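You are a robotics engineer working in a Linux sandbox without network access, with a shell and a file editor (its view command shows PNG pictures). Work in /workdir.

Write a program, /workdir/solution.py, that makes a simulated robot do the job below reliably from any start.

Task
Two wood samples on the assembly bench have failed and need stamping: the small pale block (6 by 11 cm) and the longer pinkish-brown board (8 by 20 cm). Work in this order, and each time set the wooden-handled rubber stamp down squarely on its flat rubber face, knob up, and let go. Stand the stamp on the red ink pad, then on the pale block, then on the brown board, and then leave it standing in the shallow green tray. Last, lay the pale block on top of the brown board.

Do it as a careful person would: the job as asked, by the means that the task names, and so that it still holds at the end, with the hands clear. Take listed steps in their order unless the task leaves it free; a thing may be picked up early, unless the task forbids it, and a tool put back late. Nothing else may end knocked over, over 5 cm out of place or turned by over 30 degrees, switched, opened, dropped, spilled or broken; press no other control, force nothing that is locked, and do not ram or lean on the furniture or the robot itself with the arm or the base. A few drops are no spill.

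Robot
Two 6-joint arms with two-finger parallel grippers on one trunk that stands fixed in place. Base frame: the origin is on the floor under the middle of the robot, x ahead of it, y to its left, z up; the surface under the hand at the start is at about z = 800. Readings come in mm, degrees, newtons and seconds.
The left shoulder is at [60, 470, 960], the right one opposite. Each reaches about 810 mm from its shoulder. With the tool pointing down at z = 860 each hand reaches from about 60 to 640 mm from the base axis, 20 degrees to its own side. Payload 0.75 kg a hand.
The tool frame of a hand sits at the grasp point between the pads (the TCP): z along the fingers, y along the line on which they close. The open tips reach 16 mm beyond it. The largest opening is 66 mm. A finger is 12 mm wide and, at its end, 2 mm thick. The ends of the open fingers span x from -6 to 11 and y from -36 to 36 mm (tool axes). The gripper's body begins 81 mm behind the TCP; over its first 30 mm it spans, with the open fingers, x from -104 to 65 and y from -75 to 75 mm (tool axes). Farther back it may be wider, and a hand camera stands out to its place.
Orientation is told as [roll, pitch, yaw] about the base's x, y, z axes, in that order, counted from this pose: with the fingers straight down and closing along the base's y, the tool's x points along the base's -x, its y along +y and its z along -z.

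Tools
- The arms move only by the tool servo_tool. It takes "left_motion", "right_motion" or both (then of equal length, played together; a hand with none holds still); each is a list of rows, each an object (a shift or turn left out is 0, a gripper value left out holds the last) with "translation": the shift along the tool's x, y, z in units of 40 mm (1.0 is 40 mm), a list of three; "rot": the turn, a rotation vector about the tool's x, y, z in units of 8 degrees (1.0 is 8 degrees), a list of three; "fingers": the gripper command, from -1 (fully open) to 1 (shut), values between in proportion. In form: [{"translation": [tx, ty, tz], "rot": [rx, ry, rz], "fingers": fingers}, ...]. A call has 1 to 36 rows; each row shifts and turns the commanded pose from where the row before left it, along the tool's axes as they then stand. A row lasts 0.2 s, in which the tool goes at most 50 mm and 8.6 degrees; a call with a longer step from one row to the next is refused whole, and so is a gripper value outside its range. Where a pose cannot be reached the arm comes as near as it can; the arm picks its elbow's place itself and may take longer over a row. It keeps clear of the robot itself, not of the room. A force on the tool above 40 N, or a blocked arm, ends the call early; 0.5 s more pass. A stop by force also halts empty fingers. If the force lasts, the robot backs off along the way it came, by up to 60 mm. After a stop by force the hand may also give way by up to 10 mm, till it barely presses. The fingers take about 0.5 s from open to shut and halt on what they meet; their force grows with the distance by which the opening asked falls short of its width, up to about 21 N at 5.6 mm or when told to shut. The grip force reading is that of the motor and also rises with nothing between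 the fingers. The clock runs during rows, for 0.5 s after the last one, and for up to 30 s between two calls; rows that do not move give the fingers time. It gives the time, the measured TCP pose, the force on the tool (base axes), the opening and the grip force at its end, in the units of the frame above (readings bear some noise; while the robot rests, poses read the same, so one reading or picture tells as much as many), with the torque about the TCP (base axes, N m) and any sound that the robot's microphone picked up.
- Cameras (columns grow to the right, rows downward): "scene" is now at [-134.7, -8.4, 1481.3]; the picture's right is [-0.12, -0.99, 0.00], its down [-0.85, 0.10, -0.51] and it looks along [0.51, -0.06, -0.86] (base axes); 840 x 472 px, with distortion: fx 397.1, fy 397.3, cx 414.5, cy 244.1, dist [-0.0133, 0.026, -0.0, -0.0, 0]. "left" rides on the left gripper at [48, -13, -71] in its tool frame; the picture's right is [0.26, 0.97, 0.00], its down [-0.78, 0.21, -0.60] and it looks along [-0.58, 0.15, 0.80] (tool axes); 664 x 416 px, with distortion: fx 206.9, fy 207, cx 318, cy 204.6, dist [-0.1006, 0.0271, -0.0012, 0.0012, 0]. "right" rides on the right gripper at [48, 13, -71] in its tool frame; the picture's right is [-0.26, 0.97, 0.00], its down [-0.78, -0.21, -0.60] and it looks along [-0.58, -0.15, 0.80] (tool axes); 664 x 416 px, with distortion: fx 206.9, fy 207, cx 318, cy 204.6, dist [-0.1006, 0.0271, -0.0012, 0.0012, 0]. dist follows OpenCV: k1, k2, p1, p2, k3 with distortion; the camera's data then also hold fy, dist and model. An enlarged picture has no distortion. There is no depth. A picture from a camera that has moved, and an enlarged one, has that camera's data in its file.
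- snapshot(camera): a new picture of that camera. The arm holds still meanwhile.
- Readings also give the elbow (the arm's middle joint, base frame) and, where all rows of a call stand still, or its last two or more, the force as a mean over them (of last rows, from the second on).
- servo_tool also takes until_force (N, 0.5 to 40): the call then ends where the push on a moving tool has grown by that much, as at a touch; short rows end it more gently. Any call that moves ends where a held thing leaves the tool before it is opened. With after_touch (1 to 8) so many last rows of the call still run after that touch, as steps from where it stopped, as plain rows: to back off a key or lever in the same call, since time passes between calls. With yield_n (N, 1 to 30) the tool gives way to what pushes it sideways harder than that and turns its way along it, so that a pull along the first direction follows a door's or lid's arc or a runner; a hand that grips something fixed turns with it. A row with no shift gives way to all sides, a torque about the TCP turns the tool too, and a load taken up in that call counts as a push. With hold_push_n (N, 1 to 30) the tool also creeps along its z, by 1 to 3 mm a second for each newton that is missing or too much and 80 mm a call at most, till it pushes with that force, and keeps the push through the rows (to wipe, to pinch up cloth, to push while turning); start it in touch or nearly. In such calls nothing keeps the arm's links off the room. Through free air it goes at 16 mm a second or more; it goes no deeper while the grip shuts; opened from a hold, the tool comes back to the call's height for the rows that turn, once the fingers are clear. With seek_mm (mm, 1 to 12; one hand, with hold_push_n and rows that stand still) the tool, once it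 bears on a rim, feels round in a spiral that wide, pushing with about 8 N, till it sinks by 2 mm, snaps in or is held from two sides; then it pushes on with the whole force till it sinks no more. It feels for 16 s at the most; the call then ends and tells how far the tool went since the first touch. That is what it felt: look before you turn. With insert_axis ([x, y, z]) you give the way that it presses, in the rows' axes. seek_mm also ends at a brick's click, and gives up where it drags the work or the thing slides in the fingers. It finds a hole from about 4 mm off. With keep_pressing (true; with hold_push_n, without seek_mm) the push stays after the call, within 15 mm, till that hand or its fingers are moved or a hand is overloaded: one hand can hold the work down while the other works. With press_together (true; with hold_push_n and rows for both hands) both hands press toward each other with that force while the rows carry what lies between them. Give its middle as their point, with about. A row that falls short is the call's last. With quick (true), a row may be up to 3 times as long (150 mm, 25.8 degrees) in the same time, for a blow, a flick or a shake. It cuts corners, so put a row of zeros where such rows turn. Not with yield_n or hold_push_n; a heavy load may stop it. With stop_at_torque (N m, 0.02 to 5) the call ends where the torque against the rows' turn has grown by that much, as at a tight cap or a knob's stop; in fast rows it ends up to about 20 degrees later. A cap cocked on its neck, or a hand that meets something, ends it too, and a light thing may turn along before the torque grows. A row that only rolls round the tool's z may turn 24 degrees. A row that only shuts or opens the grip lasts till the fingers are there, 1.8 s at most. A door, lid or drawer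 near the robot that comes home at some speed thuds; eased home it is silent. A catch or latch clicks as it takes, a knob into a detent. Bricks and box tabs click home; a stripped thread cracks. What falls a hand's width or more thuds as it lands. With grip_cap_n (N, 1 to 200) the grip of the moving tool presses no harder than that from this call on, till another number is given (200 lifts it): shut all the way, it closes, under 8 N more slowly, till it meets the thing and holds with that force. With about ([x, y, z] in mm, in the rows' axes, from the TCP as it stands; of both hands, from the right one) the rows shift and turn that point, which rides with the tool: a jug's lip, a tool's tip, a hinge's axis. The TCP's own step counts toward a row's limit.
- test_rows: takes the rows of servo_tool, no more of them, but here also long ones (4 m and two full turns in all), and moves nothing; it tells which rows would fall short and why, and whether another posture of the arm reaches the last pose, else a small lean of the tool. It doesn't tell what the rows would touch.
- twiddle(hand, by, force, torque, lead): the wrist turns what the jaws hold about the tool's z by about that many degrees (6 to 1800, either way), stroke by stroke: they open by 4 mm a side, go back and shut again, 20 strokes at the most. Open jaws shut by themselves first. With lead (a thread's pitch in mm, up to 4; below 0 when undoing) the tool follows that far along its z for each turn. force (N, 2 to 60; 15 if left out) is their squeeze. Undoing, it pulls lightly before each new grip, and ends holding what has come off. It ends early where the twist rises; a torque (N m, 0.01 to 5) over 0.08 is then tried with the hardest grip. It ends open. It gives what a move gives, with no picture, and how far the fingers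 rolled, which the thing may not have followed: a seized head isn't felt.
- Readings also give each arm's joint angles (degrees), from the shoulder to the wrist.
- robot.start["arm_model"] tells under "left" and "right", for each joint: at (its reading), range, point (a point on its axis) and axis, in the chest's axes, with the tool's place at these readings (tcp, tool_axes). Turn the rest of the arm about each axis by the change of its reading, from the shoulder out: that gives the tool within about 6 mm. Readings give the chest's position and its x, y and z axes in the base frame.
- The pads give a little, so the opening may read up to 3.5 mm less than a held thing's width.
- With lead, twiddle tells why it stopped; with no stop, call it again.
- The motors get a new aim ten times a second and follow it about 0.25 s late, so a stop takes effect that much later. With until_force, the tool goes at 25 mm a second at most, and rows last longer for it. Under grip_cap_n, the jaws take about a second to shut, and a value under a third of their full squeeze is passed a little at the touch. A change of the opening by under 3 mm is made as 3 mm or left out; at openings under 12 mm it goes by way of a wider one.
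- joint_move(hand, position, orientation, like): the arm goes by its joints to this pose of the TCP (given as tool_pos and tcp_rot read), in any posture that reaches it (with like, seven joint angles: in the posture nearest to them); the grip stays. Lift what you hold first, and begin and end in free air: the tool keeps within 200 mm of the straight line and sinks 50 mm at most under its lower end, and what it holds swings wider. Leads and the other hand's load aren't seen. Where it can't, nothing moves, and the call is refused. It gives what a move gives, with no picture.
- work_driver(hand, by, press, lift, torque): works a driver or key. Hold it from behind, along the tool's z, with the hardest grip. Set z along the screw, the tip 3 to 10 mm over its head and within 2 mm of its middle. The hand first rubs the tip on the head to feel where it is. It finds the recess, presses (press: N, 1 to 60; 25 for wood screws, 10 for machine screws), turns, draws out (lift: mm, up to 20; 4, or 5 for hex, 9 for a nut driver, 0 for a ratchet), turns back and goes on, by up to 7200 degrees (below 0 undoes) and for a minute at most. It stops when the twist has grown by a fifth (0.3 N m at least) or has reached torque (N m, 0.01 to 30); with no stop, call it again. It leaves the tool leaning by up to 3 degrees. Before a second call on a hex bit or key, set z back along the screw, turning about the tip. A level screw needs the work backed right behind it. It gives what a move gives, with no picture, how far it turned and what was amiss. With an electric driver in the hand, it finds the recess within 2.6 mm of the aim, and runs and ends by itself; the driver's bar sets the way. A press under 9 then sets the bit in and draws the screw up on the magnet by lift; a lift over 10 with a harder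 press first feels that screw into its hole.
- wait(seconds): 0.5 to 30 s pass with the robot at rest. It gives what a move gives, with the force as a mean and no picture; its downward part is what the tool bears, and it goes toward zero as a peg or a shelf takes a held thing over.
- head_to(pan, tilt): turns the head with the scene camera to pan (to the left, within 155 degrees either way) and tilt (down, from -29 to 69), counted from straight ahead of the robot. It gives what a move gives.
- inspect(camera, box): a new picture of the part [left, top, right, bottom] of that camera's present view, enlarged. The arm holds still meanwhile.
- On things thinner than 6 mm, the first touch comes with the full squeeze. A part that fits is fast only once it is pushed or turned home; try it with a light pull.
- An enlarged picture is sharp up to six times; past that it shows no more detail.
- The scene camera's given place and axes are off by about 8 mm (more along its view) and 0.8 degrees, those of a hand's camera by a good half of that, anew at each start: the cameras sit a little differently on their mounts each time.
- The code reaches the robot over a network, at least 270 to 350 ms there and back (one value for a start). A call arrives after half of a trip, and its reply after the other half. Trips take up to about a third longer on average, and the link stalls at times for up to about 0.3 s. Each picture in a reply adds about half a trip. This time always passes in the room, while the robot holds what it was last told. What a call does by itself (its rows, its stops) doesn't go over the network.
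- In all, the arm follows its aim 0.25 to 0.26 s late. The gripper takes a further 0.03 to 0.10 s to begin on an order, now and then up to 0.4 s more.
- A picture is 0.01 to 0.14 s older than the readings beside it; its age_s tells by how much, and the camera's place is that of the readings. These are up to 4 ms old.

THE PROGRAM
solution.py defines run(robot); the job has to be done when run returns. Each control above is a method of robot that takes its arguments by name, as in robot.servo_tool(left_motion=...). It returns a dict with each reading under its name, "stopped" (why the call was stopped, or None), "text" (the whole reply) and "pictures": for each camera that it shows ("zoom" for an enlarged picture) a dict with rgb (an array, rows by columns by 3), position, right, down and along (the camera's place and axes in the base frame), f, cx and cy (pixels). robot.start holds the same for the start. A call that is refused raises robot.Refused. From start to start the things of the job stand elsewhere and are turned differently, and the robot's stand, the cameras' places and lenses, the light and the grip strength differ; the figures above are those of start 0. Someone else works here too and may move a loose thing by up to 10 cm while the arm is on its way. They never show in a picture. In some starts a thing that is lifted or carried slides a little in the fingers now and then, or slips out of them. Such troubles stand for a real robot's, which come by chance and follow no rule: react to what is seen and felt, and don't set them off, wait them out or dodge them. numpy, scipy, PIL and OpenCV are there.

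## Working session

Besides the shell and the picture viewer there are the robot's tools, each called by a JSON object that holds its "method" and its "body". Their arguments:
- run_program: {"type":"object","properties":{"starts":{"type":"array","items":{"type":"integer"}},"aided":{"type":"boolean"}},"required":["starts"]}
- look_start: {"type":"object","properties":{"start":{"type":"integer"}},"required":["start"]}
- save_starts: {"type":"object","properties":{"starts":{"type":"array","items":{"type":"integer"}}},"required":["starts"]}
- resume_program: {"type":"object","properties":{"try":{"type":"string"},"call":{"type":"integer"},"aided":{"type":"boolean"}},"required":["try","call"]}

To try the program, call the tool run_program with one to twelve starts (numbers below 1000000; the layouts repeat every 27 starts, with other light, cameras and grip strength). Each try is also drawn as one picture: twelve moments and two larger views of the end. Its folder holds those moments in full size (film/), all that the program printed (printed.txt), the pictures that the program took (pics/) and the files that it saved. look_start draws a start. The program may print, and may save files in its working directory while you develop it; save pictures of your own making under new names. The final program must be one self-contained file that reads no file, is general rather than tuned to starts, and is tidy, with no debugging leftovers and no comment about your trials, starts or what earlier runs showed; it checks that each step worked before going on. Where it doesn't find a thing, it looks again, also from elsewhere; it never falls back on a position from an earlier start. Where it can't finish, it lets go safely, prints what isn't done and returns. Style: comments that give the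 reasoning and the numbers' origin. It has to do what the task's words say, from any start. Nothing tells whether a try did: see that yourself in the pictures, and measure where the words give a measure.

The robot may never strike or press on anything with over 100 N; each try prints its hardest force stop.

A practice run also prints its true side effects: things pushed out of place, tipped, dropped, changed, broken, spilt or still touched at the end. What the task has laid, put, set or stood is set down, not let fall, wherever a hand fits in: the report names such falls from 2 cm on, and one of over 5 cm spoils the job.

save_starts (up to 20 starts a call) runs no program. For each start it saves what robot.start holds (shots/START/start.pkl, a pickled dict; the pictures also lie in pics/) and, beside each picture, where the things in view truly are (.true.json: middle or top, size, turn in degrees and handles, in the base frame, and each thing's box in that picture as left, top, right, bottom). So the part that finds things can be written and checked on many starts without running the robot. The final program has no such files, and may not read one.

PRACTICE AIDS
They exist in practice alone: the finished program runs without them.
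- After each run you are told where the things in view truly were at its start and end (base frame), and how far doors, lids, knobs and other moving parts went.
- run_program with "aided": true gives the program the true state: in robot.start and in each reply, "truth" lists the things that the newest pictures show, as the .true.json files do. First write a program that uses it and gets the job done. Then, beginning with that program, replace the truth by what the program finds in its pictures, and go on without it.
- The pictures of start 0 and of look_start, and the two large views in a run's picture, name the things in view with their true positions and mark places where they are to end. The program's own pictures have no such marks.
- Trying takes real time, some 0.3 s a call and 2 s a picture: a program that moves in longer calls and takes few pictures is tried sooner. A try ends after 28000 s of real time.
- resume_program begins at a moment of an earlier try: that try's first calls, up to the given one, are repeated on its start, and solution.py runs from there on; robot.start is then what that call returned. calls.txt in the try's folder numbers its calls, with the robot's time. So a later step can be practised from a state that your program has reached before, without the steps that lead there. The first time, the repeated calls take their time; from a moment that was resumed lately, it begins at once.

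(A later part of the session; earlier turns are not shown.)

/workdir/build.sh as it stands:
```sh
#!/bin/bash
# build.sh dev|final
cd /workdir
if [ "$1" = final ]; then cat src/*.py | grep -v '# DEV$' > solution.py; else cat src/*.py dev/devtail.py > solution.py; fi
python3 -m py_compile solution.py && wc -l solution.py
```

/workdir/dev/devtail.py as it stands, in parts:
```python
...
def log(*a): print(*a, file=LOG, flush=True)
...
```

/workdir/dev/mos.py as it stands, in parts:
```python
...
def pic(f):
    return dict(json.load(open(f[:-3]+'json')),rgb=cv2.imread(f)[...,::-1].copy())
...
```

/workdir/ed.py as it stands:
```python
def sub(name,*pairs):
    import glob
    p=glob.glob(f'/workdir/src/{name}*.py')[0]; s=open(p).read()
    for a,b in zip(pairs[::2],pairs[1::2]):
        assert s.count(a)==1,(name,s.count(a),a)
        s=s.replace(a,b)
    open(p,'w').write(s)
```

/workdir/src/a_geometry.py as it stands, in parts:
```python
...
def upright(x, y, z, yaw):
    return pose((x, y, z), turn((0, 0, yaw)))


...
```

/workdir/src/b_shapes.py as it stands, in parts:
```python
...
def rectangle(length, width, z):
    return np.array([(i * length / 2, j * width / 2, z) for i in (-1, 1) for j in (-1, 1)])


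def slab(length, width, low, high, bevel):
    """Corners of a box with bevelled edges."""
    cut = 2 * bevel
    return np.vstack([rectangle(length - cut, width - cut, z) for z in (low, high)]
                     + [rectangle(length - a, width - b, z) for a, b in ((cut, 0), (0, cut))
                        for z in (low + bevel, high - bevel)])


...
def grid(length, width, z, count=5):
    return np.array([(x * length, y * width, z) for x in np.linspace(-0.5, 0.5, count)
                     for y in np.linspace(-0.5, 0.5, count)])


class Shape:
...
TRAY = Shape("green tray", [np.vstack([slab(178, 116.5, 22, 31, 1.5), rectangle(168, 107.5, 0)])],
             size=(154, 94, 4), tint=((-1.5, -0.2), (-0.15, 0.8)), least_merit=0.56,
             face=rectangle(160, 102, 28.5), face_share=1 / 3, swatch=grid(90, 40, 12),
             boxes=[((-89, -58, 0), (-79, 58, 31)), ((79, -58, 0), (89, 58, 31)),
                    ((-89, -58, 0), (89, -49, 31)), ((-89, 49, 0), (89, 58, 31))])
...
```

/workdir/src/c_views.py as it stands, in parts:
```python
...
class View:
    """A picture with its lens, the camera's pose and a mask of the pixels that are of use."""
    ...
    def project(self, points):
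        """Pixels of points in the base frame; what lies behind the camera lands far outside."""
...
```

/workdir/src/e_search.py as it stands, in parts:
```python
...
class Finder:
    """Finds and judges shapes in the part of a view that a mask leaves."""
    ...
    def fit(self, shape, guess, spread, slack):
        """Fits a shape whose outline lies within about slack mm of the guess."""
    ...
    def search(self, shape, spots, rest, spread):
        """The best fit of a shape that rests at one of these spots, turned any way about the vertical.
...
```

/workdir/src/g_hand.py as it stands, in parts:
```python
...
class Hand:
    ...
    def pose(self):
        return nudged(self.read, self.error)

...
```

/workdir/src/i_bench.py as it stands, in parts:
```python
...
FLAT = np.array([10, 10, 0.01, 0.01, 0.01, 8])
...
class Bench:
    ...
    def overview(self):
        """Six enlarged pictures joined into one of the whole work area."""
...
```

View /tmp/m.png

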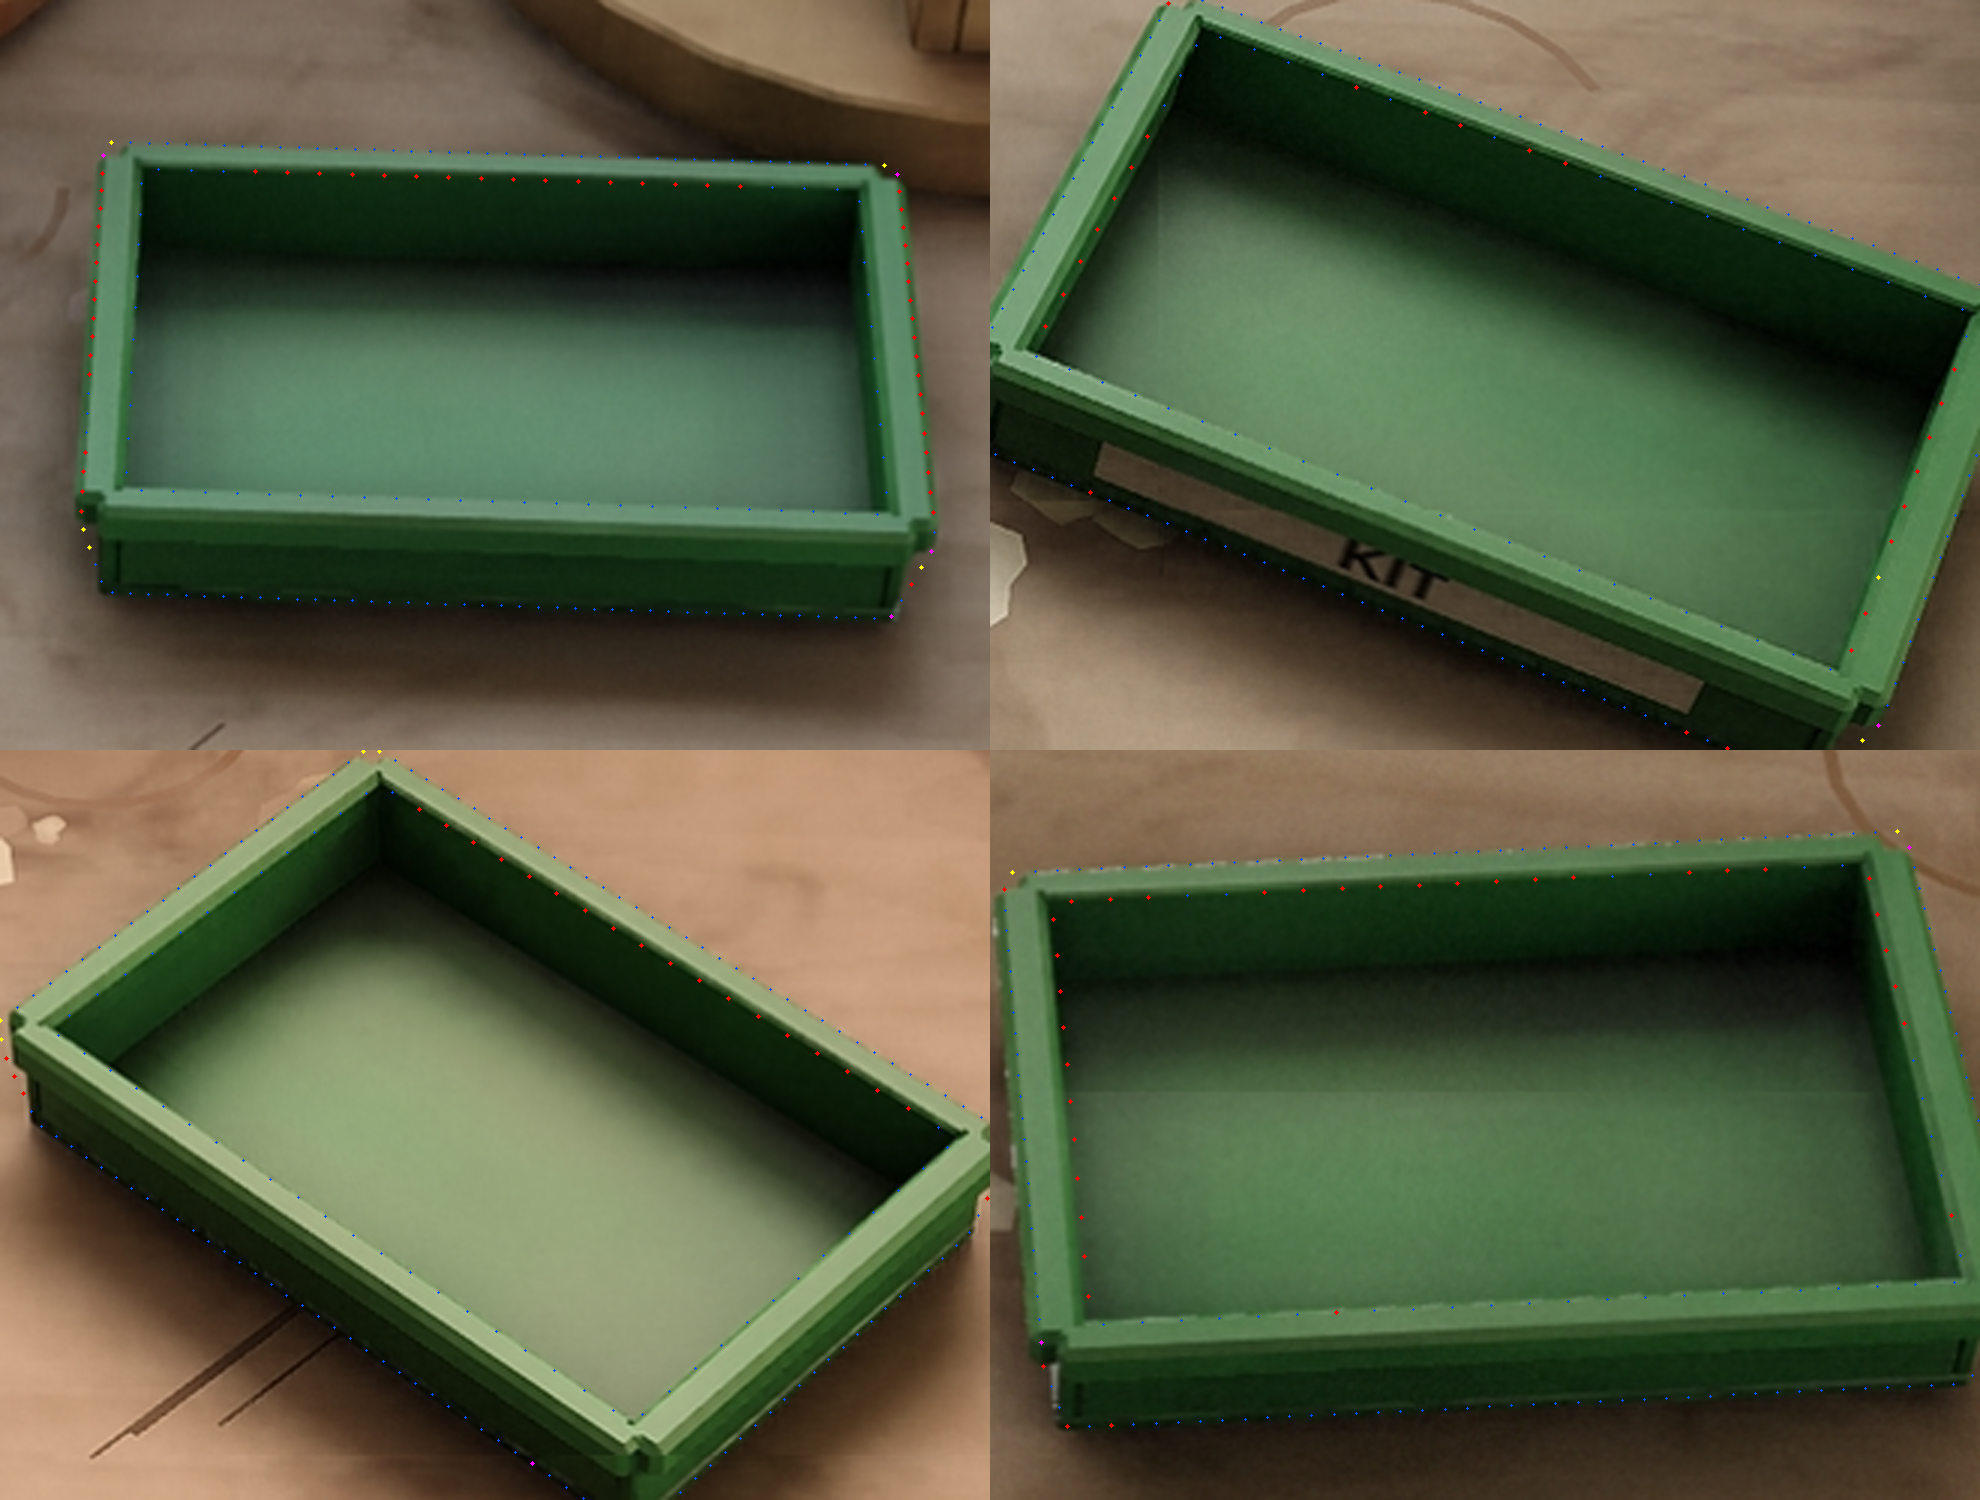

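```bash
cd /workdir/dev && cat > /tmp/t4.py <<'E'
exec(open('/workdir/dev/mos.py').read())
D=[]
for run in sorted(glob.glob('/workdir/runs/01[56]_*')):
    run=os.path.basename(run)
    txt=open(f'/workdir/runs/{run}/log.txt').read()
    corr=np.array(re.search(r'level \d \[([^\]]*)\]',txt).group(1).split(),float)
    F=sorted([f for f in glob.glob(f'/workdir/runs/{run}/pics/*zoom.png')],key=lambda f:int(os.path.basename(f).split('_')[0]))
    b=Bench(None); b.correction=corr; it=iter(F[:6]); b.enlarged=lambda m:pic(next(it)); v=b.overview()
    P=upright(*map(float,re.findall(r'survey green tray \((\S+) (\S+) (\S+) yaw (\S+) ',txt)[3]))
    c=np.maximum(np.int32(v.project(P[:3,3]+(0,0,15)))-230,0)
    v=View(dict(rgb=v.rgb[c[1]:c[1]+460,c[0]:c[0]+460].copy(),position=v.eye,right=v.pose[:3,0],down=v.pose[:3,1],along=v.pose[:3,2],f=1500.,cx=v.centre[0]-c[0],cy=v.centre[1]-c[1]))
    D.append((Finder(v,v.clear),P))
def mk(p):
    return Shape("green tray", [np.vstack([slab(p[0], p[1], 22, p[2], p[8]), rectangle(p[3], p[4], 0)])],size=(154, 94, 4), tint=TRAY.tint, least_merit=0.66,face=rectangle(p[5],p[6],p[7]), face_share=1 / 3, swatch=grid(90, 40, 12))
def sc(p):
    s=mk(p); return np.array([f.fit(s,P,FLAT,2).support for f,P in D])
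p=np.array([178,116.5,31,168,107.5,160,102,28.5,1.5]); S=sc(p); print(S,S.mean()); obj=lambda S:S.mean()+0.3*np.sort(S)[:4].mean()
for rnd in range(3):
    for k in range(9):
        for d in (1,-1,0.5,-0.5):
            q=p.copy(); q[k]+=d; S2=sc(q)
            if obj(S2)>obj(S)+1e-3: p,S=q,S2
    print(p,S,S.mean(),flush=True)
E
timeout 570 python3 /tmp/t4.py
```

```text
[0.95 0.86 0.93 0.91 0.93 0.89 0.82 0.93 0.74 0.85 0.92 0.84 0.96 0.84 0.97 0.87 0.84 0.95 0.92 0.87] 0.8885845544406955
[179.5 117.5  29.5 168.5 108.5 160.  102.5  28.5   1.5] [0.94 0.93 0.95 0.95 0.95 0.94 0.94 0.95 0.94 0.94 0.95 0.93 0.92 0.94 0.91 0.94 0.89 0.95 0.92 0.95] 0.9372098417229765
[179.5 117.5  29.5 168.  108.5 160.  102.5  28.5   1.5] [0.95 0.93 0.95 0.95 0.95 0.94 0.95 0.95 0.94 0.94 0.95 0.94 0.92 0.94 0.92 0.95 0.9  0.95 0.93 0.95] 0.939568349751033
[179.5 117.5  29.5 168.  108.5 160.  102.5  28.5   1.5] [0.95 0.93 0.95 0.95 0.95 0.94 0.95 0.95 0.94 0.94 0.95 0.94 0.92 0.94 0.92 0.95 0.9  0.95 0.93 0.95] 0.939568349751033
```

```bash
cd /workdir && python3 - <<'E'
from ed import sub
sub('b_', "slab(178, 116.5, 22, 31, 1.5), rectangle(168, 107.5, 0)", "slab(179.5, 117.5, 22, 29.5, 1.5), rectangle(168, 108.5, 0)",
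"face=rectangle(160, 102, 28.5)", "face=rectangle(160, 102.5, 28.5)", "least_merit=0.56", "least_merit=0.6",
"""[((-89, -58, 0), (-79, 58, 31)), ((79, -58, 0), (89, 58, 31)),
                    ((-89, -58, 0), (89, -49, 31)), ((-89, 49, 0), (89, 58, 31))]""",
"""[((-90, -59, 0), (-79, 59, 31)), ((79, -59, 0), (90, 59, 31)),
                    ((-90, -59, 0), (90, -49, 31)), ((-90, 49, 0), (90, 59, 31))]""")
print('ok')
E
./build.sh dev
```

```text
ok
1520 solution.py
```

{"method": "run_program", "body": {"starts": [121,106,2001,2002,2003,2004,2005,2006,2007,2008,2009,2010]}}

```text
start 121: the program ran to its end; ended at 300 s after 197 calls; force stops 0; side effects: none; picture: runs/017_start121/film.png
truly, at the start (base frame, mm): rubber stamp middle [314.0, 136.0, 839.0], turned 167.0 degrees; ink pad top [636.0, 159.0, 814.0], turned 82.0 degrees; ash test piece middle [285.0, 279.0, 809.0], turned -5.0 degrees; walnut sample board middle [278.0, -31.0, 815.0], turned -105.0 degrees; kit tray top [605.0, -67.0, 804.0], turned 89.0 degrees; kit tray middle [605.0, -67.0, 815.0], turned 89.0 degrees; ink pad middle [600.0, 164.0, 808.0], turned 82.0 degrees; palm sander run button middle [738.0, 90.0, 900.0], slid to -0.0 (shut 0.0, open 5.0); carpenter pencil middle [475.0, 577.0, 803.0], turned -92.0 degrees
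truly, at the end (base frame, mm): rubber stamp middle [608.0, -63.0, 843.0], turned 88.0 degrees; ink pad top [636.0, 159.0, 814.0], turned 82.0 degrees; ash test piece middle [277.0, -28.0, 839.0], turned -105.0 degrees; walnut sample board middle [278.0, -31.0, 815.0], turned -105.0 degrees; kit tray top [605.0, -67.0, 804.0], turned 89.0 degrees; carpenter pencil middle [475.0, 577.0, 803.0], turned -92.0 degrees; stool leg middle [500.0, -470.0, 814.0], turned -90.0 degrees; stool leg middle [550.0, -470.0, 814.0], turned -90.0 degrees; moisture meter power button middle [570.0, 570.0, 836.0], slid to -0.0 (shut 0.0, open 5.0)
truly, parts that move: palm sander run button slides from 0 (shut) to 5 (open) mm: -0 at the start, -0 to -0 on the way, -0 at the end; moisture meter power button slides from 0 (shut) to 5 (open) mm: -0 at the start, -0 to -0 on the way, -0 at the end; clamps drawer slides from 0 (shut) to 312 (open) mm: 0 at the start, 0 to 0 on the way, 0 at the end; abrasives drawer slides from 0 (shut) to 312 (open) mm: 0 at the start, 0 to 0 on the way, 0 at the end; palm sander pad turns from 0 (shut) to 360 (open) degrees: 0 at the start, 0 to 0 on the way, 0 at the end; cordless driver trigger slides from 0 (shut) to 5 (open) mm: -0 at the start, -0 to -0 on the way, -0 at the end; cordless driver direction slider slides from 0 (shut) to 12 (open) mm: -0 at the start, -0 to -0 on the way, -0 at the end; bits drawer slides from 0 (shut) to 312 (open) mm: 0 at the start, 0 to 0 on the way, 0 at the end

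start 106: the program ran to its end; ended at 290 s after 181 calls; force stops 0; side effects: none; picture: runs/017_start106/film.png
truly, at the start (base frame, mm): rubber stamp middle [373.0, 93.0, 839.0], turned 36.0 degrees; ink pad top [613.0, 80.0, 814.0], turned 110.0 degrees; ash test piece middle [427.0, 278.0, 809.0], turned 56.0 degrees; walnut sample board middle [350.0, 1.0, 815.0], turned 0.0 degrees; kit tray top [402.0, -143.0, 804.0], turned -159.0 degrees; kit tray middle [402.0, -143.0, 815.0], turned -159.0 degrees; ink pad middle [579.0, 68.0, 808.0], turned 110.0 degrees; moisture meter power button middle [570.0, 531.0, 836.0], slid to -0.0 (shut 0.0, open 5.0); palm sander run button middle [738.0, 190.0, 900.0], slid to -0.0 (shut 0.0, open 5.0); moisture meter middle [570.0, 553.0, 814.0], turned 0.0 degrees; sander battery middle [780.0, 190.0, 934.0], turned -90.0 degrees; cordless driver trigger middle [797.0, 360.0, 948.0], slid to -0.0 (shut 0.0, open 5.0)
truly, at the end (base frame, mm): rubber stamp middle [405.0, -143.0, 843.0], turned -159.0 degrees; ink pad top [613.0, 80.0, 814.0], turned 109.0 degrees; ash test piece middle [350.0, 1.0, 839.0], turned -1.0 degrees; walnut sample board middle [350.0, 1.0, 815.0], turned 0.0 degrees; kit tray top [402.0, -143.0, 804.0], turned -159.0 degrees; stool leg middle [500.0, -370.0, 814.0], turned -90.0 degrees; carpenter pencil middle [475.0, 677.0, 803.0], turned -92.0 degrees; stool leg middle [550.0, -370.0, 814.0], turned -90.0 degrees; moisture meter power button middle [570.0, 531.0, 836.0], slid to -0.0 (shut 0.0, open 5.0)
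truly, parts that move: moisture meter power button slides from 0 (shut) to 5 (open) mm: -0 at the start, -0 to -0 on the way, -0 at the end; palm sander run button slides from 0 (shut) to 5 (open) mm: -0 at the start, -0 to -0 on the way, -0 at the end; cordless driver trigger slides from 0 (shut) to 5 (open) mm: -0 at the start, -0 to -0 on the way, -0 at the end; abrasives drawer slides from 0 (shut) to 312 (open) mm: 0 at the start, 0 to 0 on the way, 0 at the end; palm sander pad turns from 0 (shut) to 360 (open) degrees: 0 at the start, 0 to 0 on the way, 0 at the end; cordless driver direction slider slides from 0 (shut) to 12 (open) mm: -0 at the start, -0 to -0 on the way, -0 at the end; clamps drawer slides from 0 (shut) to 312 (open) mm: 0 at the start, 0 to 0 on the way, 0 at the end

start 2001: the program ran to its end; ended at 289 s after 194 calls; force stops 0; side effects: none; picture: runs/017_start2001/film.png
truly, at the start (base frame, mm): rubber stamp middle [425.0, 178.0, 839.0], turned -166.0 degrees; ink pad top [654.0, 200.0, 814.0], turned 83.0 degrees; ash test piece middle [284.0, 222.0, 809.0], turned 80.0 degrees; walnut sample board middle [379.0, 47.0, 815.0], turned -177.0 degrees; kit tray top [499.0, -126.0, 804.0], turned -7.0 degrees; kit tray middle [499.0, -126.0, 815.0], turned -7.0 degrees; carpenter pencil middle [475.0, 527.0, 803.0], turned -92.0 degrees; ink pad middle [618.0, 205.0, 808.0], turned 83.0 degrees; moisture meter power button middle [570.0, 621.0, 836.0], slid to -0.0 (shut 0.0, open 5.0)
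truly, at the end (base frame, mm): rubber stamp middle [501.0, -126.0, 843.0], turned 173.0 degrees; ink pad top [654.0, 200.0, 814.0], turned 83.0 degrees; ash test piece middle [382.0, 46.0, 839.0], turned -177.0 degrees; walnut sample board middle [379.0, 47.0, 815.0], turned -177.0 degrees; kit tray top [499.0, -126.0, 804.0], turned -7.0 degrees; carpenter pencil middle [475.0, 527.0, 803.0], turned -92.0 degrees; stool leg middle [500.0, -520.0, 814.0], turned -90.0 degrees; stool leg middle [550.0, -520.0, 814.0], turned -90.0 degrees; clamps drawer middle [390.0, -485.0, 668.0], slid to 0.0 (shut 0.0, open 312.0)
truly, parts that move: moisture meter power button slides from 0 (shut) to 5 (open) mm: -0 at the start, -0 to -0 on the way, -0 at the end; clamps drawer slides from 0 (shut) to 312 (open) mm: 0 at the start, 0 to 0 on the way, 0 at the end; abrasives drawer slides from 0 (shut) to 312 (open) mm: 0 at the start, 0 to 0 on the way, 0 at the end; cordless driver trigger slides from 0 (shut) to 5 (open) mm: -0 at the start, -0 to -0 on the way, -0 at the end; palm sander run button slides from 0 (shut) to 5 (open) mm: -0 at the start, -0 to -0 on the way, -0 at the end; bits drawer slides from 0 (shut) to 312 (open) mm: 0 at the start, 0 to 0 on the way, 0 at the end; palm sander pad turns from 0 (shut) to 360 (open) degrees: 0 at the start, 0 to 0 on the way, 0 at the end; thickness gauge lifting lever turns from 0 (shut) to 35 (open) degrees: -0 at the start, -0 to -0 on the way, -0 at the end
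pale block to brown board: the pale block isn't where it was

start 2002: the program ran to its end; ended at 280 s after 185 calls; force stops 0; side effects: none; picture: runs/017_start2002/film.png
truly, at the start (base frame, mm): rubber stamp middle [383.0, -21.0, 839.0], turned 154.0 degrees; ink pad top [543.0, -45.0, 814.0], turned -110.0 degrees; ash test piece middle [266.0, 75.0, 809.0], turned -72.0 degrees; walnut sample board middle [258.0, -192.0, 815.0], turned -97.0 degrees; kit tray top [405.0, -258.0, 804.0], turned -85.0 degrees; kit tray middle [405.0, -258.0, 815.0], turned -85.0 degrees; stool leg middle [500.0, -470.0, 814.0], turned -90.0 degrees; ink pad middle [577.0, -57.0, 808.0], turned -110.0 degrees; stool leg middle [550.0, -470.0, 814.0], turned -90.0 degrees; stool leg middle [600.0, -470.0, 814.0], turned -90.0 degrees; palm sander run button middle [738.0, 90.0, 900.0], slid to -0.0 (shut 0.0, open 5.0); moisture meter power button middle [570.0, 394.0, 836.0], slid to -0.0 (shut 0.0, open 5.0); moisture meter middle [570.0, 416.0, 814.0], turned 0.0 degrees; sander battery middle [780.0, 90.0, 934.0], turned -90.0 degrees
truly, at the end (base frame, mm): rubber stamp middle [404.0, -256.0, 843.0], turned 95.0 degrees; ink pad top [543.0, -45.0, 814.0], turned -110.0 degrees; ash test piece middle [260.0, -189.0, 839.0], turned -97.0 degrees; walnut sample board middle [258.0, -192.0, 815.0], turned -97.0 degrees; kit tray top [405.0, -258.0, 804.0], turned -85.0 degrees; stool leg middle [500.0, -470.0, 814.0], turned -90.0 degrees; kit tray middle [405.0, -258.0, 815.0], turned -85.0 degrees; carpenter pencil middle [475.0, 577.0, 803.0], turned -92.0 degrees; stool leg middle [550.0, -470.0, 814.0], turned -90.0 degrees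; moisture meter power button middle [570.0, 394.0, 836.0], slid to -0.0 (shut 0.0, open 5.0); clamps drawer middle [390.0, -435.0, 668.0], slid to 0.0 (shut 0.0, open 312.0)
truly, parts that move: palm sander run button slides from 0 (shut) to 5 (open) mm: -0 at the start, -0 to -0 on the way, -0 at the end; moisture meter power button slides from 0 (shut) to 5 (open) mm: -0 at the start, -0 to -0 on the way, -0 at the end; clamps drawer slides from 0 (shut) to 312 (open) mm: 0 at the start, 0 to 0 on the way, 0 at the end; abrasives drawer slides from 0 (shut) to 312 (open) mm: 0 at the start, 0 to 0 on the way, 0 at the end; palm sander pad turns from 0 (shut) to 360 (open) degrees: 0 at the start, 0 to 0 on the way, 0 at the end; cordless driver trigger slides from 0 (shut) to 5 (open) mm: -0 at the start, -0 to -0 on the way, -0 at the end; cordless driver direction slider slides from 0 (shut) to 12 (open) mm: -0 at the start, -0 to -0 on the way, -0 at the end

start 2003: the program ran to its end; ended at 327 s after 205 calls; force stops 0; side effects: none; picture: runs/017_start2003/film.png
truly, at the start (base frame, mm): rubber stamp middle [417.0, 53.0, 839.0], turned 28.0 degrees; ink pad top [585.0, 63.0, 814.0], turned -54.0 degrees; ash test piece middle [289.0, 181.0, 809.0], turned -15.0 degrees; walnut sample board middle [298.0, -48.0, 815.0], turned -72.0 degrees; kit tray top [488.0, -185.0, 804.0], turned 19.0 degrees; kit tray middle [488.0, -185.0, 815.0], turned 19.0 degrees; ink pad middle [614.0, 85.0, 808.0], turned -54.0 degrees; palm sander run button middle [738.0, 40.0, 900.0], slid to -0.0 (shut 0.0, open 5.0)
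truly, at the end (base frame, mm): rubber stamp middle [489.0, -184.0, 843.0], turned -161.0 degrees; ink pad top [585.0, 63.0, 814.0], turned -53.0 degrees; ash test piece middle [298.0, -48.0, 839.0], turned -72.0 degrees; walnut sample board middle [298.0, -48.0, 815.0], turned -71.0 degrees; kit tray top [488.0, -185.0, 804.0], turned 19.0 degrees; carpenter pencil middle [475.0, 527.0, 803.0], turned -92.0 degrees; stool leg middle [500.0, -520.0, 814.0], turned -90.0 degrees; moisture meter power button middle [570.0, 547.0, 836.0], slid to -0.0 (shut 0.0, open 5.0); stool leg middle [550.0, -520.0, 814.0], turned -90.0 degrees; moisture meter middle [570.0, 569.0, 814.0], turned 0.0 degrees
truly, parts that move: palm sander run button slides from 0 (shut) to 5 (open) mm: -0 at the start, -0 to -0 on the way, -0 at the end; moisture meter power button slides from 0 (shut) to 5 (open) mm: -0 at the start, -0 to -0 on the way, -0 at the end; clamps drawer slides from 0 (shut) to 312 (open) mm: 0 at the start, 0 to 0 on the way, 0 at the end; abrasives drawer slides from 0 (shut) to 312 (open) mm: 0 at the start, 0 to 0 on the way, 0 at the end; cordless driver trigger slides from 0 (shut) to 5 (open) mm: -0 at the start, -0 to -0 on the way, -0 at the end; palm sander pad turns from 0 (shut) to 360 (open) degrees: 0 at the start, 0 to 0 on the way, 0 at the end; cordless driver direction slider slides from 0 (shut) to 12 (open) mm: -0 at the start, -0 to -0 on the way, -0 at the end
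pale block to brown board: the pale block isn't where it was

start 2004: the program ran to its end; ended at 284 s after 181 calls; force stops 0; side effects: none; picture: runs/017_start2004/film.png
truly, at the start (base frame, mm): rubber stamp middle [365.0, 141.0, 839.0], turned -15.0 degrees; ink pad top [565.0, 196.0, 814.0], turned -143.0 degrees; ash test piece middle [318.0, 276.0, 809.0], turned 71.0 degrees; walnut sample board middle [350.0, 47.0, 815.0], turned 0.0 degrees; kit tray top [404.0, -121.0, 804.0], turned -140.0 degrees; kit tray middle [404.0, -121.0, 815.0], turned -140.0 degrees; ink pad middle [587.0, 167.0, 808.0], turned -143.0 degrees; carpenter pencil middle [475.0, 577.0, 803.0], turned -92.0 degrees; moisture meter power button middle [570.0, 577.0, 836.0], slid to -0.0 (shut 0.0, open 5.0); moisture meter middle [570.0, 599.0, 814.0], turned 0.0 degrees; cordless driver trigger middle [797.0, 260.0, 948.0], slid to -0.0 (shut 0.0, open 5.0); palm sander run button middle [738.0, 90.0, 900.0], slid to -0.0 (shut 0.0, open 5.0); driver battery middle [820.0, 260.0, 1039.0], turned -90.0 degrees; cordless driver direction slider middle [820.0, 236.0, 978.0], slid to -0.0 (shut 0.0, open 12.0); cordless driver middle [820.0, 260.0, 925.0], turned -90.0 degrees
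truly, at the end (base frame, mm): rubber stamp middle [403.0, -119.0, 843.0], turned 40.0 degrees; ink pad top [565.0, 196.0, 814.0], turned -143.0 degrees; ash test piece middle [350.0, 46.0, 839.0], turned 180.0 degrees; walnut sample board middle [350.0, 47.0, 815.0], turned 0.0 degrees; kit tray top [404.0, -121.0, 804.0], turned -140.0 degrees; carpenter pencil middle [475.0, 577.0, 803.0], turned -92.0 degrees; stool leg middle [500.0, -470.0, 814.0], turned -90.0 degrees; stool leg middle [550.0, -470.0, 814.0], turned -90.0 degrees; moisture meter power button middle [570.0, 577.0, 836.0], slid to -0.0 (shut 0.0, open 5.0); moisture meter middle [570.0, 599.0, 814.0], turned 0.0 degrees; clamps drawer middle [390.0, -435.0, 668.0], slid to 0.0 (shut 0.0, open 312.0)
truly, parts that move: moisture meter power button slides from 0 (shut) to 5 (open) mm: -0 at the start, -0 to -0 on the way, -0 at the end; cordless driver trigger slides from 0 (shut) to 5 (open) mm: -0 at the start, -0 to -0 on the way, -0 at the end; palm sander run button slides from 0 (shut) to 5 (open) mm: -0 at the start, -0 to -0 on the way, -0 at the end; cordless driver direction slider slides from 0 (shut) to 12 (open) mm: -0 at the start, -0 to -0 on the way, -0 at the end; clamps drawer slides from 0 (shut) to 312 (open) mm: 0 at the start, 0 to 0 on the way, 0 at the end; abrasives drawer slides from 0 (shut) to 312 (open) mm: 0 at the start, 0 to 0 on the way, 0 at the end; palm sander pad turns from 0 (shut) to 360 (open) degrees: 0 at the start, 0 to 0 on the way, 0 at the end; bits drawer slides from 0 (shut) to 312 (open) mm: 0 at the start, 0 to 0 on the way, 0 at the end

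start 2005: the program ran to its end; ended at 271 s after 180 calls; force stops 0; side effects: none; picture: runs/017_start2005/film.png
truly, at the start (base frame, mm): rubber stamp middle [426.0, 241.0, 839.0], turned 146.0 degrees; ink pad top [543.0, 251.0, 814.0], turned -175.0 degrees; ash test piece middle [260.0, 383.0, 809.0], turned -150.0 degrees; walnut sample board middle [288.0, 130.0, 815.0], turned -88.0 degrees; kit tray top [601.0, 56.0, 804.0], turned -169.0 degrees; carpenter pencil middle [475.0, 577.0, 803.0], turned -92.0 degrees; kit tray middle [601.0, 56.0, 815.0], turned -169.0 degrees; ink pad middle [546.0, 215.0, 808.0], turned -175.0 degrees
truly, at the end (base frame, mm): rubber stamp middle [602.0, 54.0, 843.0], turned 10.0 degrees; ink pad top [543.0, 251.0, 814.0], turned -175.0 degrees; ash test piece middle [289.0, 131.0, 839.0], turned 91.0 degrees; walnut sample board middle [288.0, 130.0, 815.0], turned -88.0 degrees; kit tray top [601.0, 56.0, 804.0], turned -169.0 degrees; carpenter pencil middle [475.0, 577.0, 803.0], turned -92.0 degrees; stool leg middle [500.0, -470.0, 814.0], turned -90.0 degrees; stool leg middle [550.0, -470.0, 814.0], turned -90.0 degrees
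truly, parts that move: clamps drawer slides from 0 (shut) to 312 (open) mm: 0 at the start, 0 to 0 on the way, 0 at the end; abrasives drawer slides from 0 (shut) to 312 (open) mm: 0 at the start, 0 to 0 on the way, 0 at the end; palm sander run button slides from 0 (shut) to 5 (open) mm: -0 at the start, -0 to -0 on the way, -0 at the end; cordless driver trigger slides from 0 (shut) to 5 (open) mm: -0 at the start, -0 to -0 on the way, -0 at the end; cordless driver direction slider slides from 0 (shut) to 12 (open) mm: -0 at the start, -0 to -0 on the way, -0 at the end; palm sander pad turns from 0 (shut) to 360 (open) degrees: 0 at the start, 0 to 0 on the way, 0 at the end; moisture meter power button slides from 0 (shut) to 5 (open) mm: -0 at the start, -0 to -0 on the way, -0 at the end; bits drawer slides from 0 (shut) to 312 (open) mm: 0 at the start, 0 to 0 on the way, 0 at the end

start 2006: the program ran to its end; ended at 299 s after 187 calls; force stops 0; side effects: none; picture: runs/017_start2006/film.png
truly, at the start (base frame, mm): rubber stamp middle [438.0, 131.0, 839.0], turned 124.0 degrees; ink pad top [603.0, 50.0, 814.0], turned 26.0 degrees; ash test piece middle [426.0, 353.0, 809.0], turned -43.0 degrees; walnut sample board middle [269.0, -15.0, 815.0], turned 105.0 degrees; kit tray top [546.0, -126.0, 804.0], turned -166.0 degrees; kit tray middle [546.0, -126.0, 815.0], turned -166.0 degrees; ink pad middle [587.0, 83.0, 808.0], turned 26.0 degrees; palm sander run button middle [738.0, 140.0, 900.0], slid to -0.0 (shut 0.0, open 5.0); moisture meter power button middle [570.0, 600.0, 836.0], slid to -0.0 (shut 0.0, open 5.0); carpenter pencil middle [475.0, 627.0, 803.0], turned -92.0 degrees
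truly, at the end (base frame, mm): rubber stamp middle [548.0, -126.0, 843.0], turned 15.0 degrees; ink pad top [603.0, 50.0, 814.0], turned 26.0 degrees; ash test piece middle [269.0, -15.0, 839.0], turned -75.0 degrees; walnut sample board middle [269.0, -15.0, 815.0], turned 105.0 degrees; kit tray top [546.0, -126.0, 804.0], turned -166.0 degrees; stool leg middle [500.0, -420.0, 814.0], turned -90.0 degrees; carpenter pencil middle [475.0, 627.0, 803.0], turned -92.0 degrees; stool leg middle [550.0, -420.0, 814.0], turned -90.0 degrees
truly, parts that move: palm sander run button slides from 0 (shut) to 5 (open) mm: -0 at the start, -0 to -0 on the way, -0 at the end; moisture meter power button slides from 0 (shut) to 5 (open) mm: -0 at the start, -0 to -0 on the way, -0 at the end; abrasives drawer slides from 0 (shut) to 312 (open) mm: 0 at the start, 0 to 0 on the way, 0 at the end; cordless driver trigger slides from 0 (shut) to 5 (open) mm: -0 at the start, -0 to -0 on the way, -0 at the end; cordless driver direction slider slides from 0 (shut) to 12 (open) mm: -0 at the start, -0 to -0 on the way, -0 at the end; palm sander pad turns from 0 (shut) to 360 (open) degrees: 0 at the start, 0 to 0 on the way, 0 at the end; bits drawer slides from 0 (shut) to 312 (open) mm: 0 at the start, 0 to 0 on the way, 0 at the end; clamps drawer slides from 0 (shut) to 312 (open) mm: 0 at the start, 0 to 0 on the way, 0 at the end

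start 2007: the program ran to its end; ended at 275 s after 180 calls; force stops 0; side effects: none; picture: runs/017_start2007/film.png
truly, at the start (base frame, mm): rubber stamp middle [367.0, 203.0, 839.0], turned 151.0 degrees; ink pad top [617.0, 220.0, 814.0], turned 85.0 degrees; ash test piece middle [273.0, 336.0, 809.0], turned -103.0 degrees; walnut sample board middle [350.0, 108.0, 815.0], turned 0.0 degrees; kit tray top [568.0, 8.0, 804.0], turned 18.0 degrees; kit tray middle [568.0, 8.0, 815.0], turned 18.0 degrees; carpenter pencil middle [475.0, 627.0, 803.0], turned -92.0 degrees; ink pad middle [581.0, 223.0, 808.0], turned 85.0 degrees; moisture meter middle [570.0, 660.0, 814.0], turned 0.0 degrees
truly, at the end (base frame, mm): rubber stamp middle [560.0, 5.0, 843.0], turned -162.0 degrees; ink pad top [617.0, 220.0, 814.0], turned 85.0 degrees; ash test piece middle [351.0, 107.0, 839.0], turned 0.0 degrees; walnut sample board middle [350.0, 108.0, 815.0], turned 0.0 degrees; kit tray top [568.0, 8.0, 804.0], turned 18.0 degrees; stool leg middle [500.0, -420.0, 814.0], turned -90.0 degrees; carpenter pencil middle [475.0, 627.0, 803.0], turned -92.0 degrees; stool leg middle [550.0, -420.0, 814.0], turned -90.0 degrees
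truly, parts that move: abrasives drawer slides from 0 (shut) to 312 (open) mm: 0 at the start, 0 to 0 on the way, 0 at the end; moisture meter power button slides from 0 (shut) to 5 (open) mm: -0 at the start, -0 to -0 on the way, -0 at the end; palm sander run button slides from 0 (shut) to 5 (open) mm: -0 at the start, -0 to -0 on the way, -0 at the end; cordless driver trigger slides from 0 (shut) to 5 (open) mm: -0 at the start, -0 to -0 on the way, -0 at the end; palm sander pad turns from 0 (shut) to 360 (open) degrees: 0 at the start, 0 to 0 on the way, 0 at the end; cordless driver direction slider slides from 0 (shut) to 12 (open) mm: -0 at the start, -0 to -0 on the way, -0 at the end; bits drawer slides from 0 (shut) to 312 (open) mm: 0 at the start, 0 to 0 on the way, 0 at the end; clamps drawer slides from 0 (shut) to 312 (open) mm: 0 at the start, 0 to 0 on the way, 0 at the end

start 2008: the program ran to its end; ended at 353 s after 106 calls; force stops 0; side effects: none; picture: runs/017_start2008/film.png
truly, at the start (base frame, mm): rubber stamp middle [434.0, 131.0, 839.0], turned -122.0 degrees; ink pad top [615.0, 103.0, 814.0], turned 139.0 degrees; ash test piece middle [381.0, 307.0, 809.0], turned -3.0 degrees; walnut sample board middle [330.0, 58.0, 815.0], turned -90.0 degrees; kit tray top [616.0, -116.0, 804.0], turned 173.0 degrees; ink pad middle [591.0, 75.0, 808.0], turned 139.0 degrees; kit tray middle [616.0, -116.0, 815.0], turned 173.0 degrees; abrasives drawer middle [440.0, 95.0, 668.0], slid to 0.0 (shut 0.0, open 312.0); carpenter pencil middle [525.0, 577.0, 803.0], turned -92.0 degrees; moisture meter power button middle [620.0, 603.0, 836.0], slid to -0.0 (shut 0.0, open 5.0); moisture meter middle [620.0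, 625.0, 814.0], turned 0.0 degrees
truly, at the end (base frame, mm): rubber stamp middle [613.0, 100.0, 853.0], turned 140.0 degrees; ink pad top [615.0, 103.0, 814.0], turned 139.0 degrees; ash test piece middle [381.0, 307.0, 809.0], turned -3.0 degrees; walnut sample board middle [330.0, 58.0, 815.0], turned -90.0 degrees; kit tray top [616.0, -116.0, 804.0], turned 173.0 degrees; stool leg middle [550.0, -470.0, 814.0], turned -90.0 degrees; carpenter pencil middle [525.0, 577.0, 803.0], turned -92.0 degrees
truly, parts that move: abrasives drawer slides from 0 (shut) to 312 (open) mm: 0 at the start, 0 to 0 on the way, 0 at the end; moisture meter power button slides from 0 (shut) to 5 (open) mm: -0 at the start, -0 to -0 on the way, -0 at the end; clamps drawer slides from 0 (shut) to 312 (open) mm: 0 at the start, 0 to 0 on the way, 0 at the end; palm sander run button slides from 0 (shut) to 5 (open) mm: -0 at the start, -0 to -0 on the way, -0 at the end; palm sander pad turns from 0 (shut) to 360 (open) degrees: 0 at the start, 0 to 0 on the way, 0 at the end; cordless driver trigger slides from 0 (shut) to 5 (open) mm: -0 at the start, -0 to -0 on the way, -0 at the end; cordless driver direction slider slides from 0 (shut) to 12 (open) mm: -0 at the start, -0 to -0 on the way, -0 at the end
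stamp to pale block: no hand can bring the stamp to the pale block
stamp to pale block: the stamp isn't where it was
stamp to pale block: no hand can bring the stamp to the pale block
stamp to pale block: no hand can bring the stamp to the pale block
stamp to pale block: no hand can bring the stamp to the pale block
stamp to pale block: no hand can bring the stamp to the pale block
Not done: stamp on pale block
Not done: stamp on brown board
Not done: stamp on green tray
Not done: pale block on brown board

start 2009: the program ran to its end; ended at 292 s after 180 calls; force stops 0; side effects: none; picture: runs/017_start2009/film.png
truly, at the start (base frame, mm): rubber stamp middle [414.0, 313.0, 839.0], turned 111.0 degrees; ink pad top [561.0, 238.0, 814.0], turned 17.0 degrees; ash test piece middle [296.0, 390.0, 809.0], turned -177.0 degrees; walnut sample board middle [314.0, 152.0, 815.0], turned -21.0 degrees; kit tray top [544.0, -28.0, 804.0], turned -119.0 degrees; kit tray middle [544.0, -28.0, 815.0], turned -119.0 degrees; ink pad middle [551.0, 273.0, 808.0], turned 17.0 degrees; carpenter pencil middle [475.0, 577.0, 803.0], turned -92.0 degrees; palm sander run button middle [738.0, 90.0, 900.0], slid to -0.0 (shut 0.0, open 5.0); sander battery middle [780.0, 90.0, 934.0], turned -90.0 degrees
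truly, at the end (base frame, mm): rubber stamp middle [545.0, -29.0, 843.0], turned -119.0 degrees; ink pad top [561.0, 238.0, 814.0], turned 17.0 degrees; ash test piece middle [316.0, 152.0, 839.0], turned 159.0 degrees; walnut sample board middle [314.0, 152.0, 815.0], turned -21.0 degrees; kit tray top [544.0, -28.0, 804.0], turned -119.0 degrees; stool leg middle [500.0, -470.0, 814.0], turned -90.0 degrees; carpenter pencil middle [475.0, 577.0, 803.0], turned -92.0 degrees; stool leg middle [550.0, -470.0, 814.0], turned -90.0 degrees; clamps drawer middle [390.0, -435.0, 668.0], slid to 0.0 (shut 0.0, open 312.0)
truly, parts that move: palm sander run button slides from 0 (shut) to 5 (open) mm: -0 at the start, -0 to -0 on the way, -0 at the end; clamps drawer slides from 0 (shut) to 312 (open) mm: 0 at the start, 0 to 0 on the way, 0 at the end; abrasives drawer slides from 0 (shut) to 312 (open) mm: 0 at the start, 0 to 0 on the way, 0 at the end; bits drawer slides from 0 (shut) to 312 (open) mm: 0 at the start, 0 to 0 on the way, 0 at the end; moisture meter power button slides from 0 (shut) to 5 (open) mm: -0 at the start, -0 to -0 on the way, -0 at the end; cordless driver trigger slides from 0 (shut) to 5 (open) mm: -0 at the start, -0 to -0 on the way, -0 at the end; palm sander pad turns from 0 (shut) to 360 (open) degrees: 0 at the start, 0 to 0 on the way, 0 at the end; cordless driver direction slider slides from 0 (shut) to 12 (open) mm: -0 at the start, -0 to -0 on the way, -0 at the end

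start 2010: the program ran to its end; ended at 391 s after 217 calls; force stops 0; side effects: none; picture: runs/017_start2010/film.png
truly, at the start (base frame, mm): rubber stamp middle [380.0, -14.0, 839.0], turned -44.0 degrees; ink pad top [609.0, 43.0, 814.0], turned 24.0 degrees; ash test piece middle [308.0, 207.0, 809.0], turned 53.0 degrees; walnut sample board middle [351.0, -147.0, 815.0], turned 165.0 degrees; kit tray top [471.0, -282.0, 804.0], turned -179.0 degrees; kit tray middle [471.0, -282.0, 815.0], turned -179.0 degrees; ink pad middle [594.0, 76.0, 808.0], turned 24.0 degrees; stool leg middle [500.0, -470.0, 814.0], turned -90.0 degrees; palm sander run button middle [738.0, 90.0, 900.0], slid to -0.0 (shut 0.0, open 5.0); moisture meter power button middle [570.0, 450.0, 836.0], slid to -0.0 (shut 0.0, open 5.0); stool leg middle [550.0, -470.0, 814.0], turned -90.0 degrees
truly, at the end (base frame, mm): rubber stamp middle [473.0, -280.0, 843.0], turned 1.0 degrees; ink pad top [609.0, 43.0, 814.0], turned 24.0 degrees; ash test piece middle [350.0, -143.0, 839.0], turned 165.0 degrees; walnut sample board middle [351.0, -147.0, 815.0], turned 165.0 degrees; kit tray top [471.0, -282.0, 804.0], turned -179.0 degrees; stool leg middle [500.0, -470.0, 814.0], turned -90.0 degrees; carpenter pencil middle [475.0, 577.0, 803.0], turned -92.0 degrees; kit tray middle [471.0, -282.0, 815.0], turned -179.0 degrees; stool leg middle [550.0, -470.0, 814.0], turned -90.0 degrees; moisture meter power button middle [570.0, 450.0, 836.0], slid to -0.0 (shut 0.0, open 5.0); moisture meter middle [570.0, 472.0, 814.0], turned 0.0 degrees; clamps drawer middle [390.0, -435.0, 668.0], slid to 0.0 (shut 0.0, open 312.0)
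truly, parts that move: palm sander run button slides from 0 (shut) to 5 (open) mm: -0 at the start, -0 to -0 on the way, -0 at the end; moisture meter power button slides from 0 (shut) to 5 (open) mm: -0 at the start, -0 to -0 on the way, -0 at the end; clamps drawer slides from 0 (shut) to 312 (open) mm: 0 at the start, 0 to 0 on the way, 0 at the end; abrasives drawer slides from 0 (shut) to 312 (open) mm: 0 at the start, 0 to 0 on the way, 0 at the end; palm sander pad turns from 0 (shut) to 360 (open) degrees: 0 at the start, 0 to 0 on the way, 0 at the end; cordless driver direction slider slides from 0 (shut) to 12 (open) mm: -0 at the start, -0 to -0 on the way, -0 at the end; cordless driver trigger slides from 0 (shut) to 5 (open) mm: -0 at the start, -0 to -0 on the way, -0 at the end
pale block to brown board: the pale block isn't where it was
```

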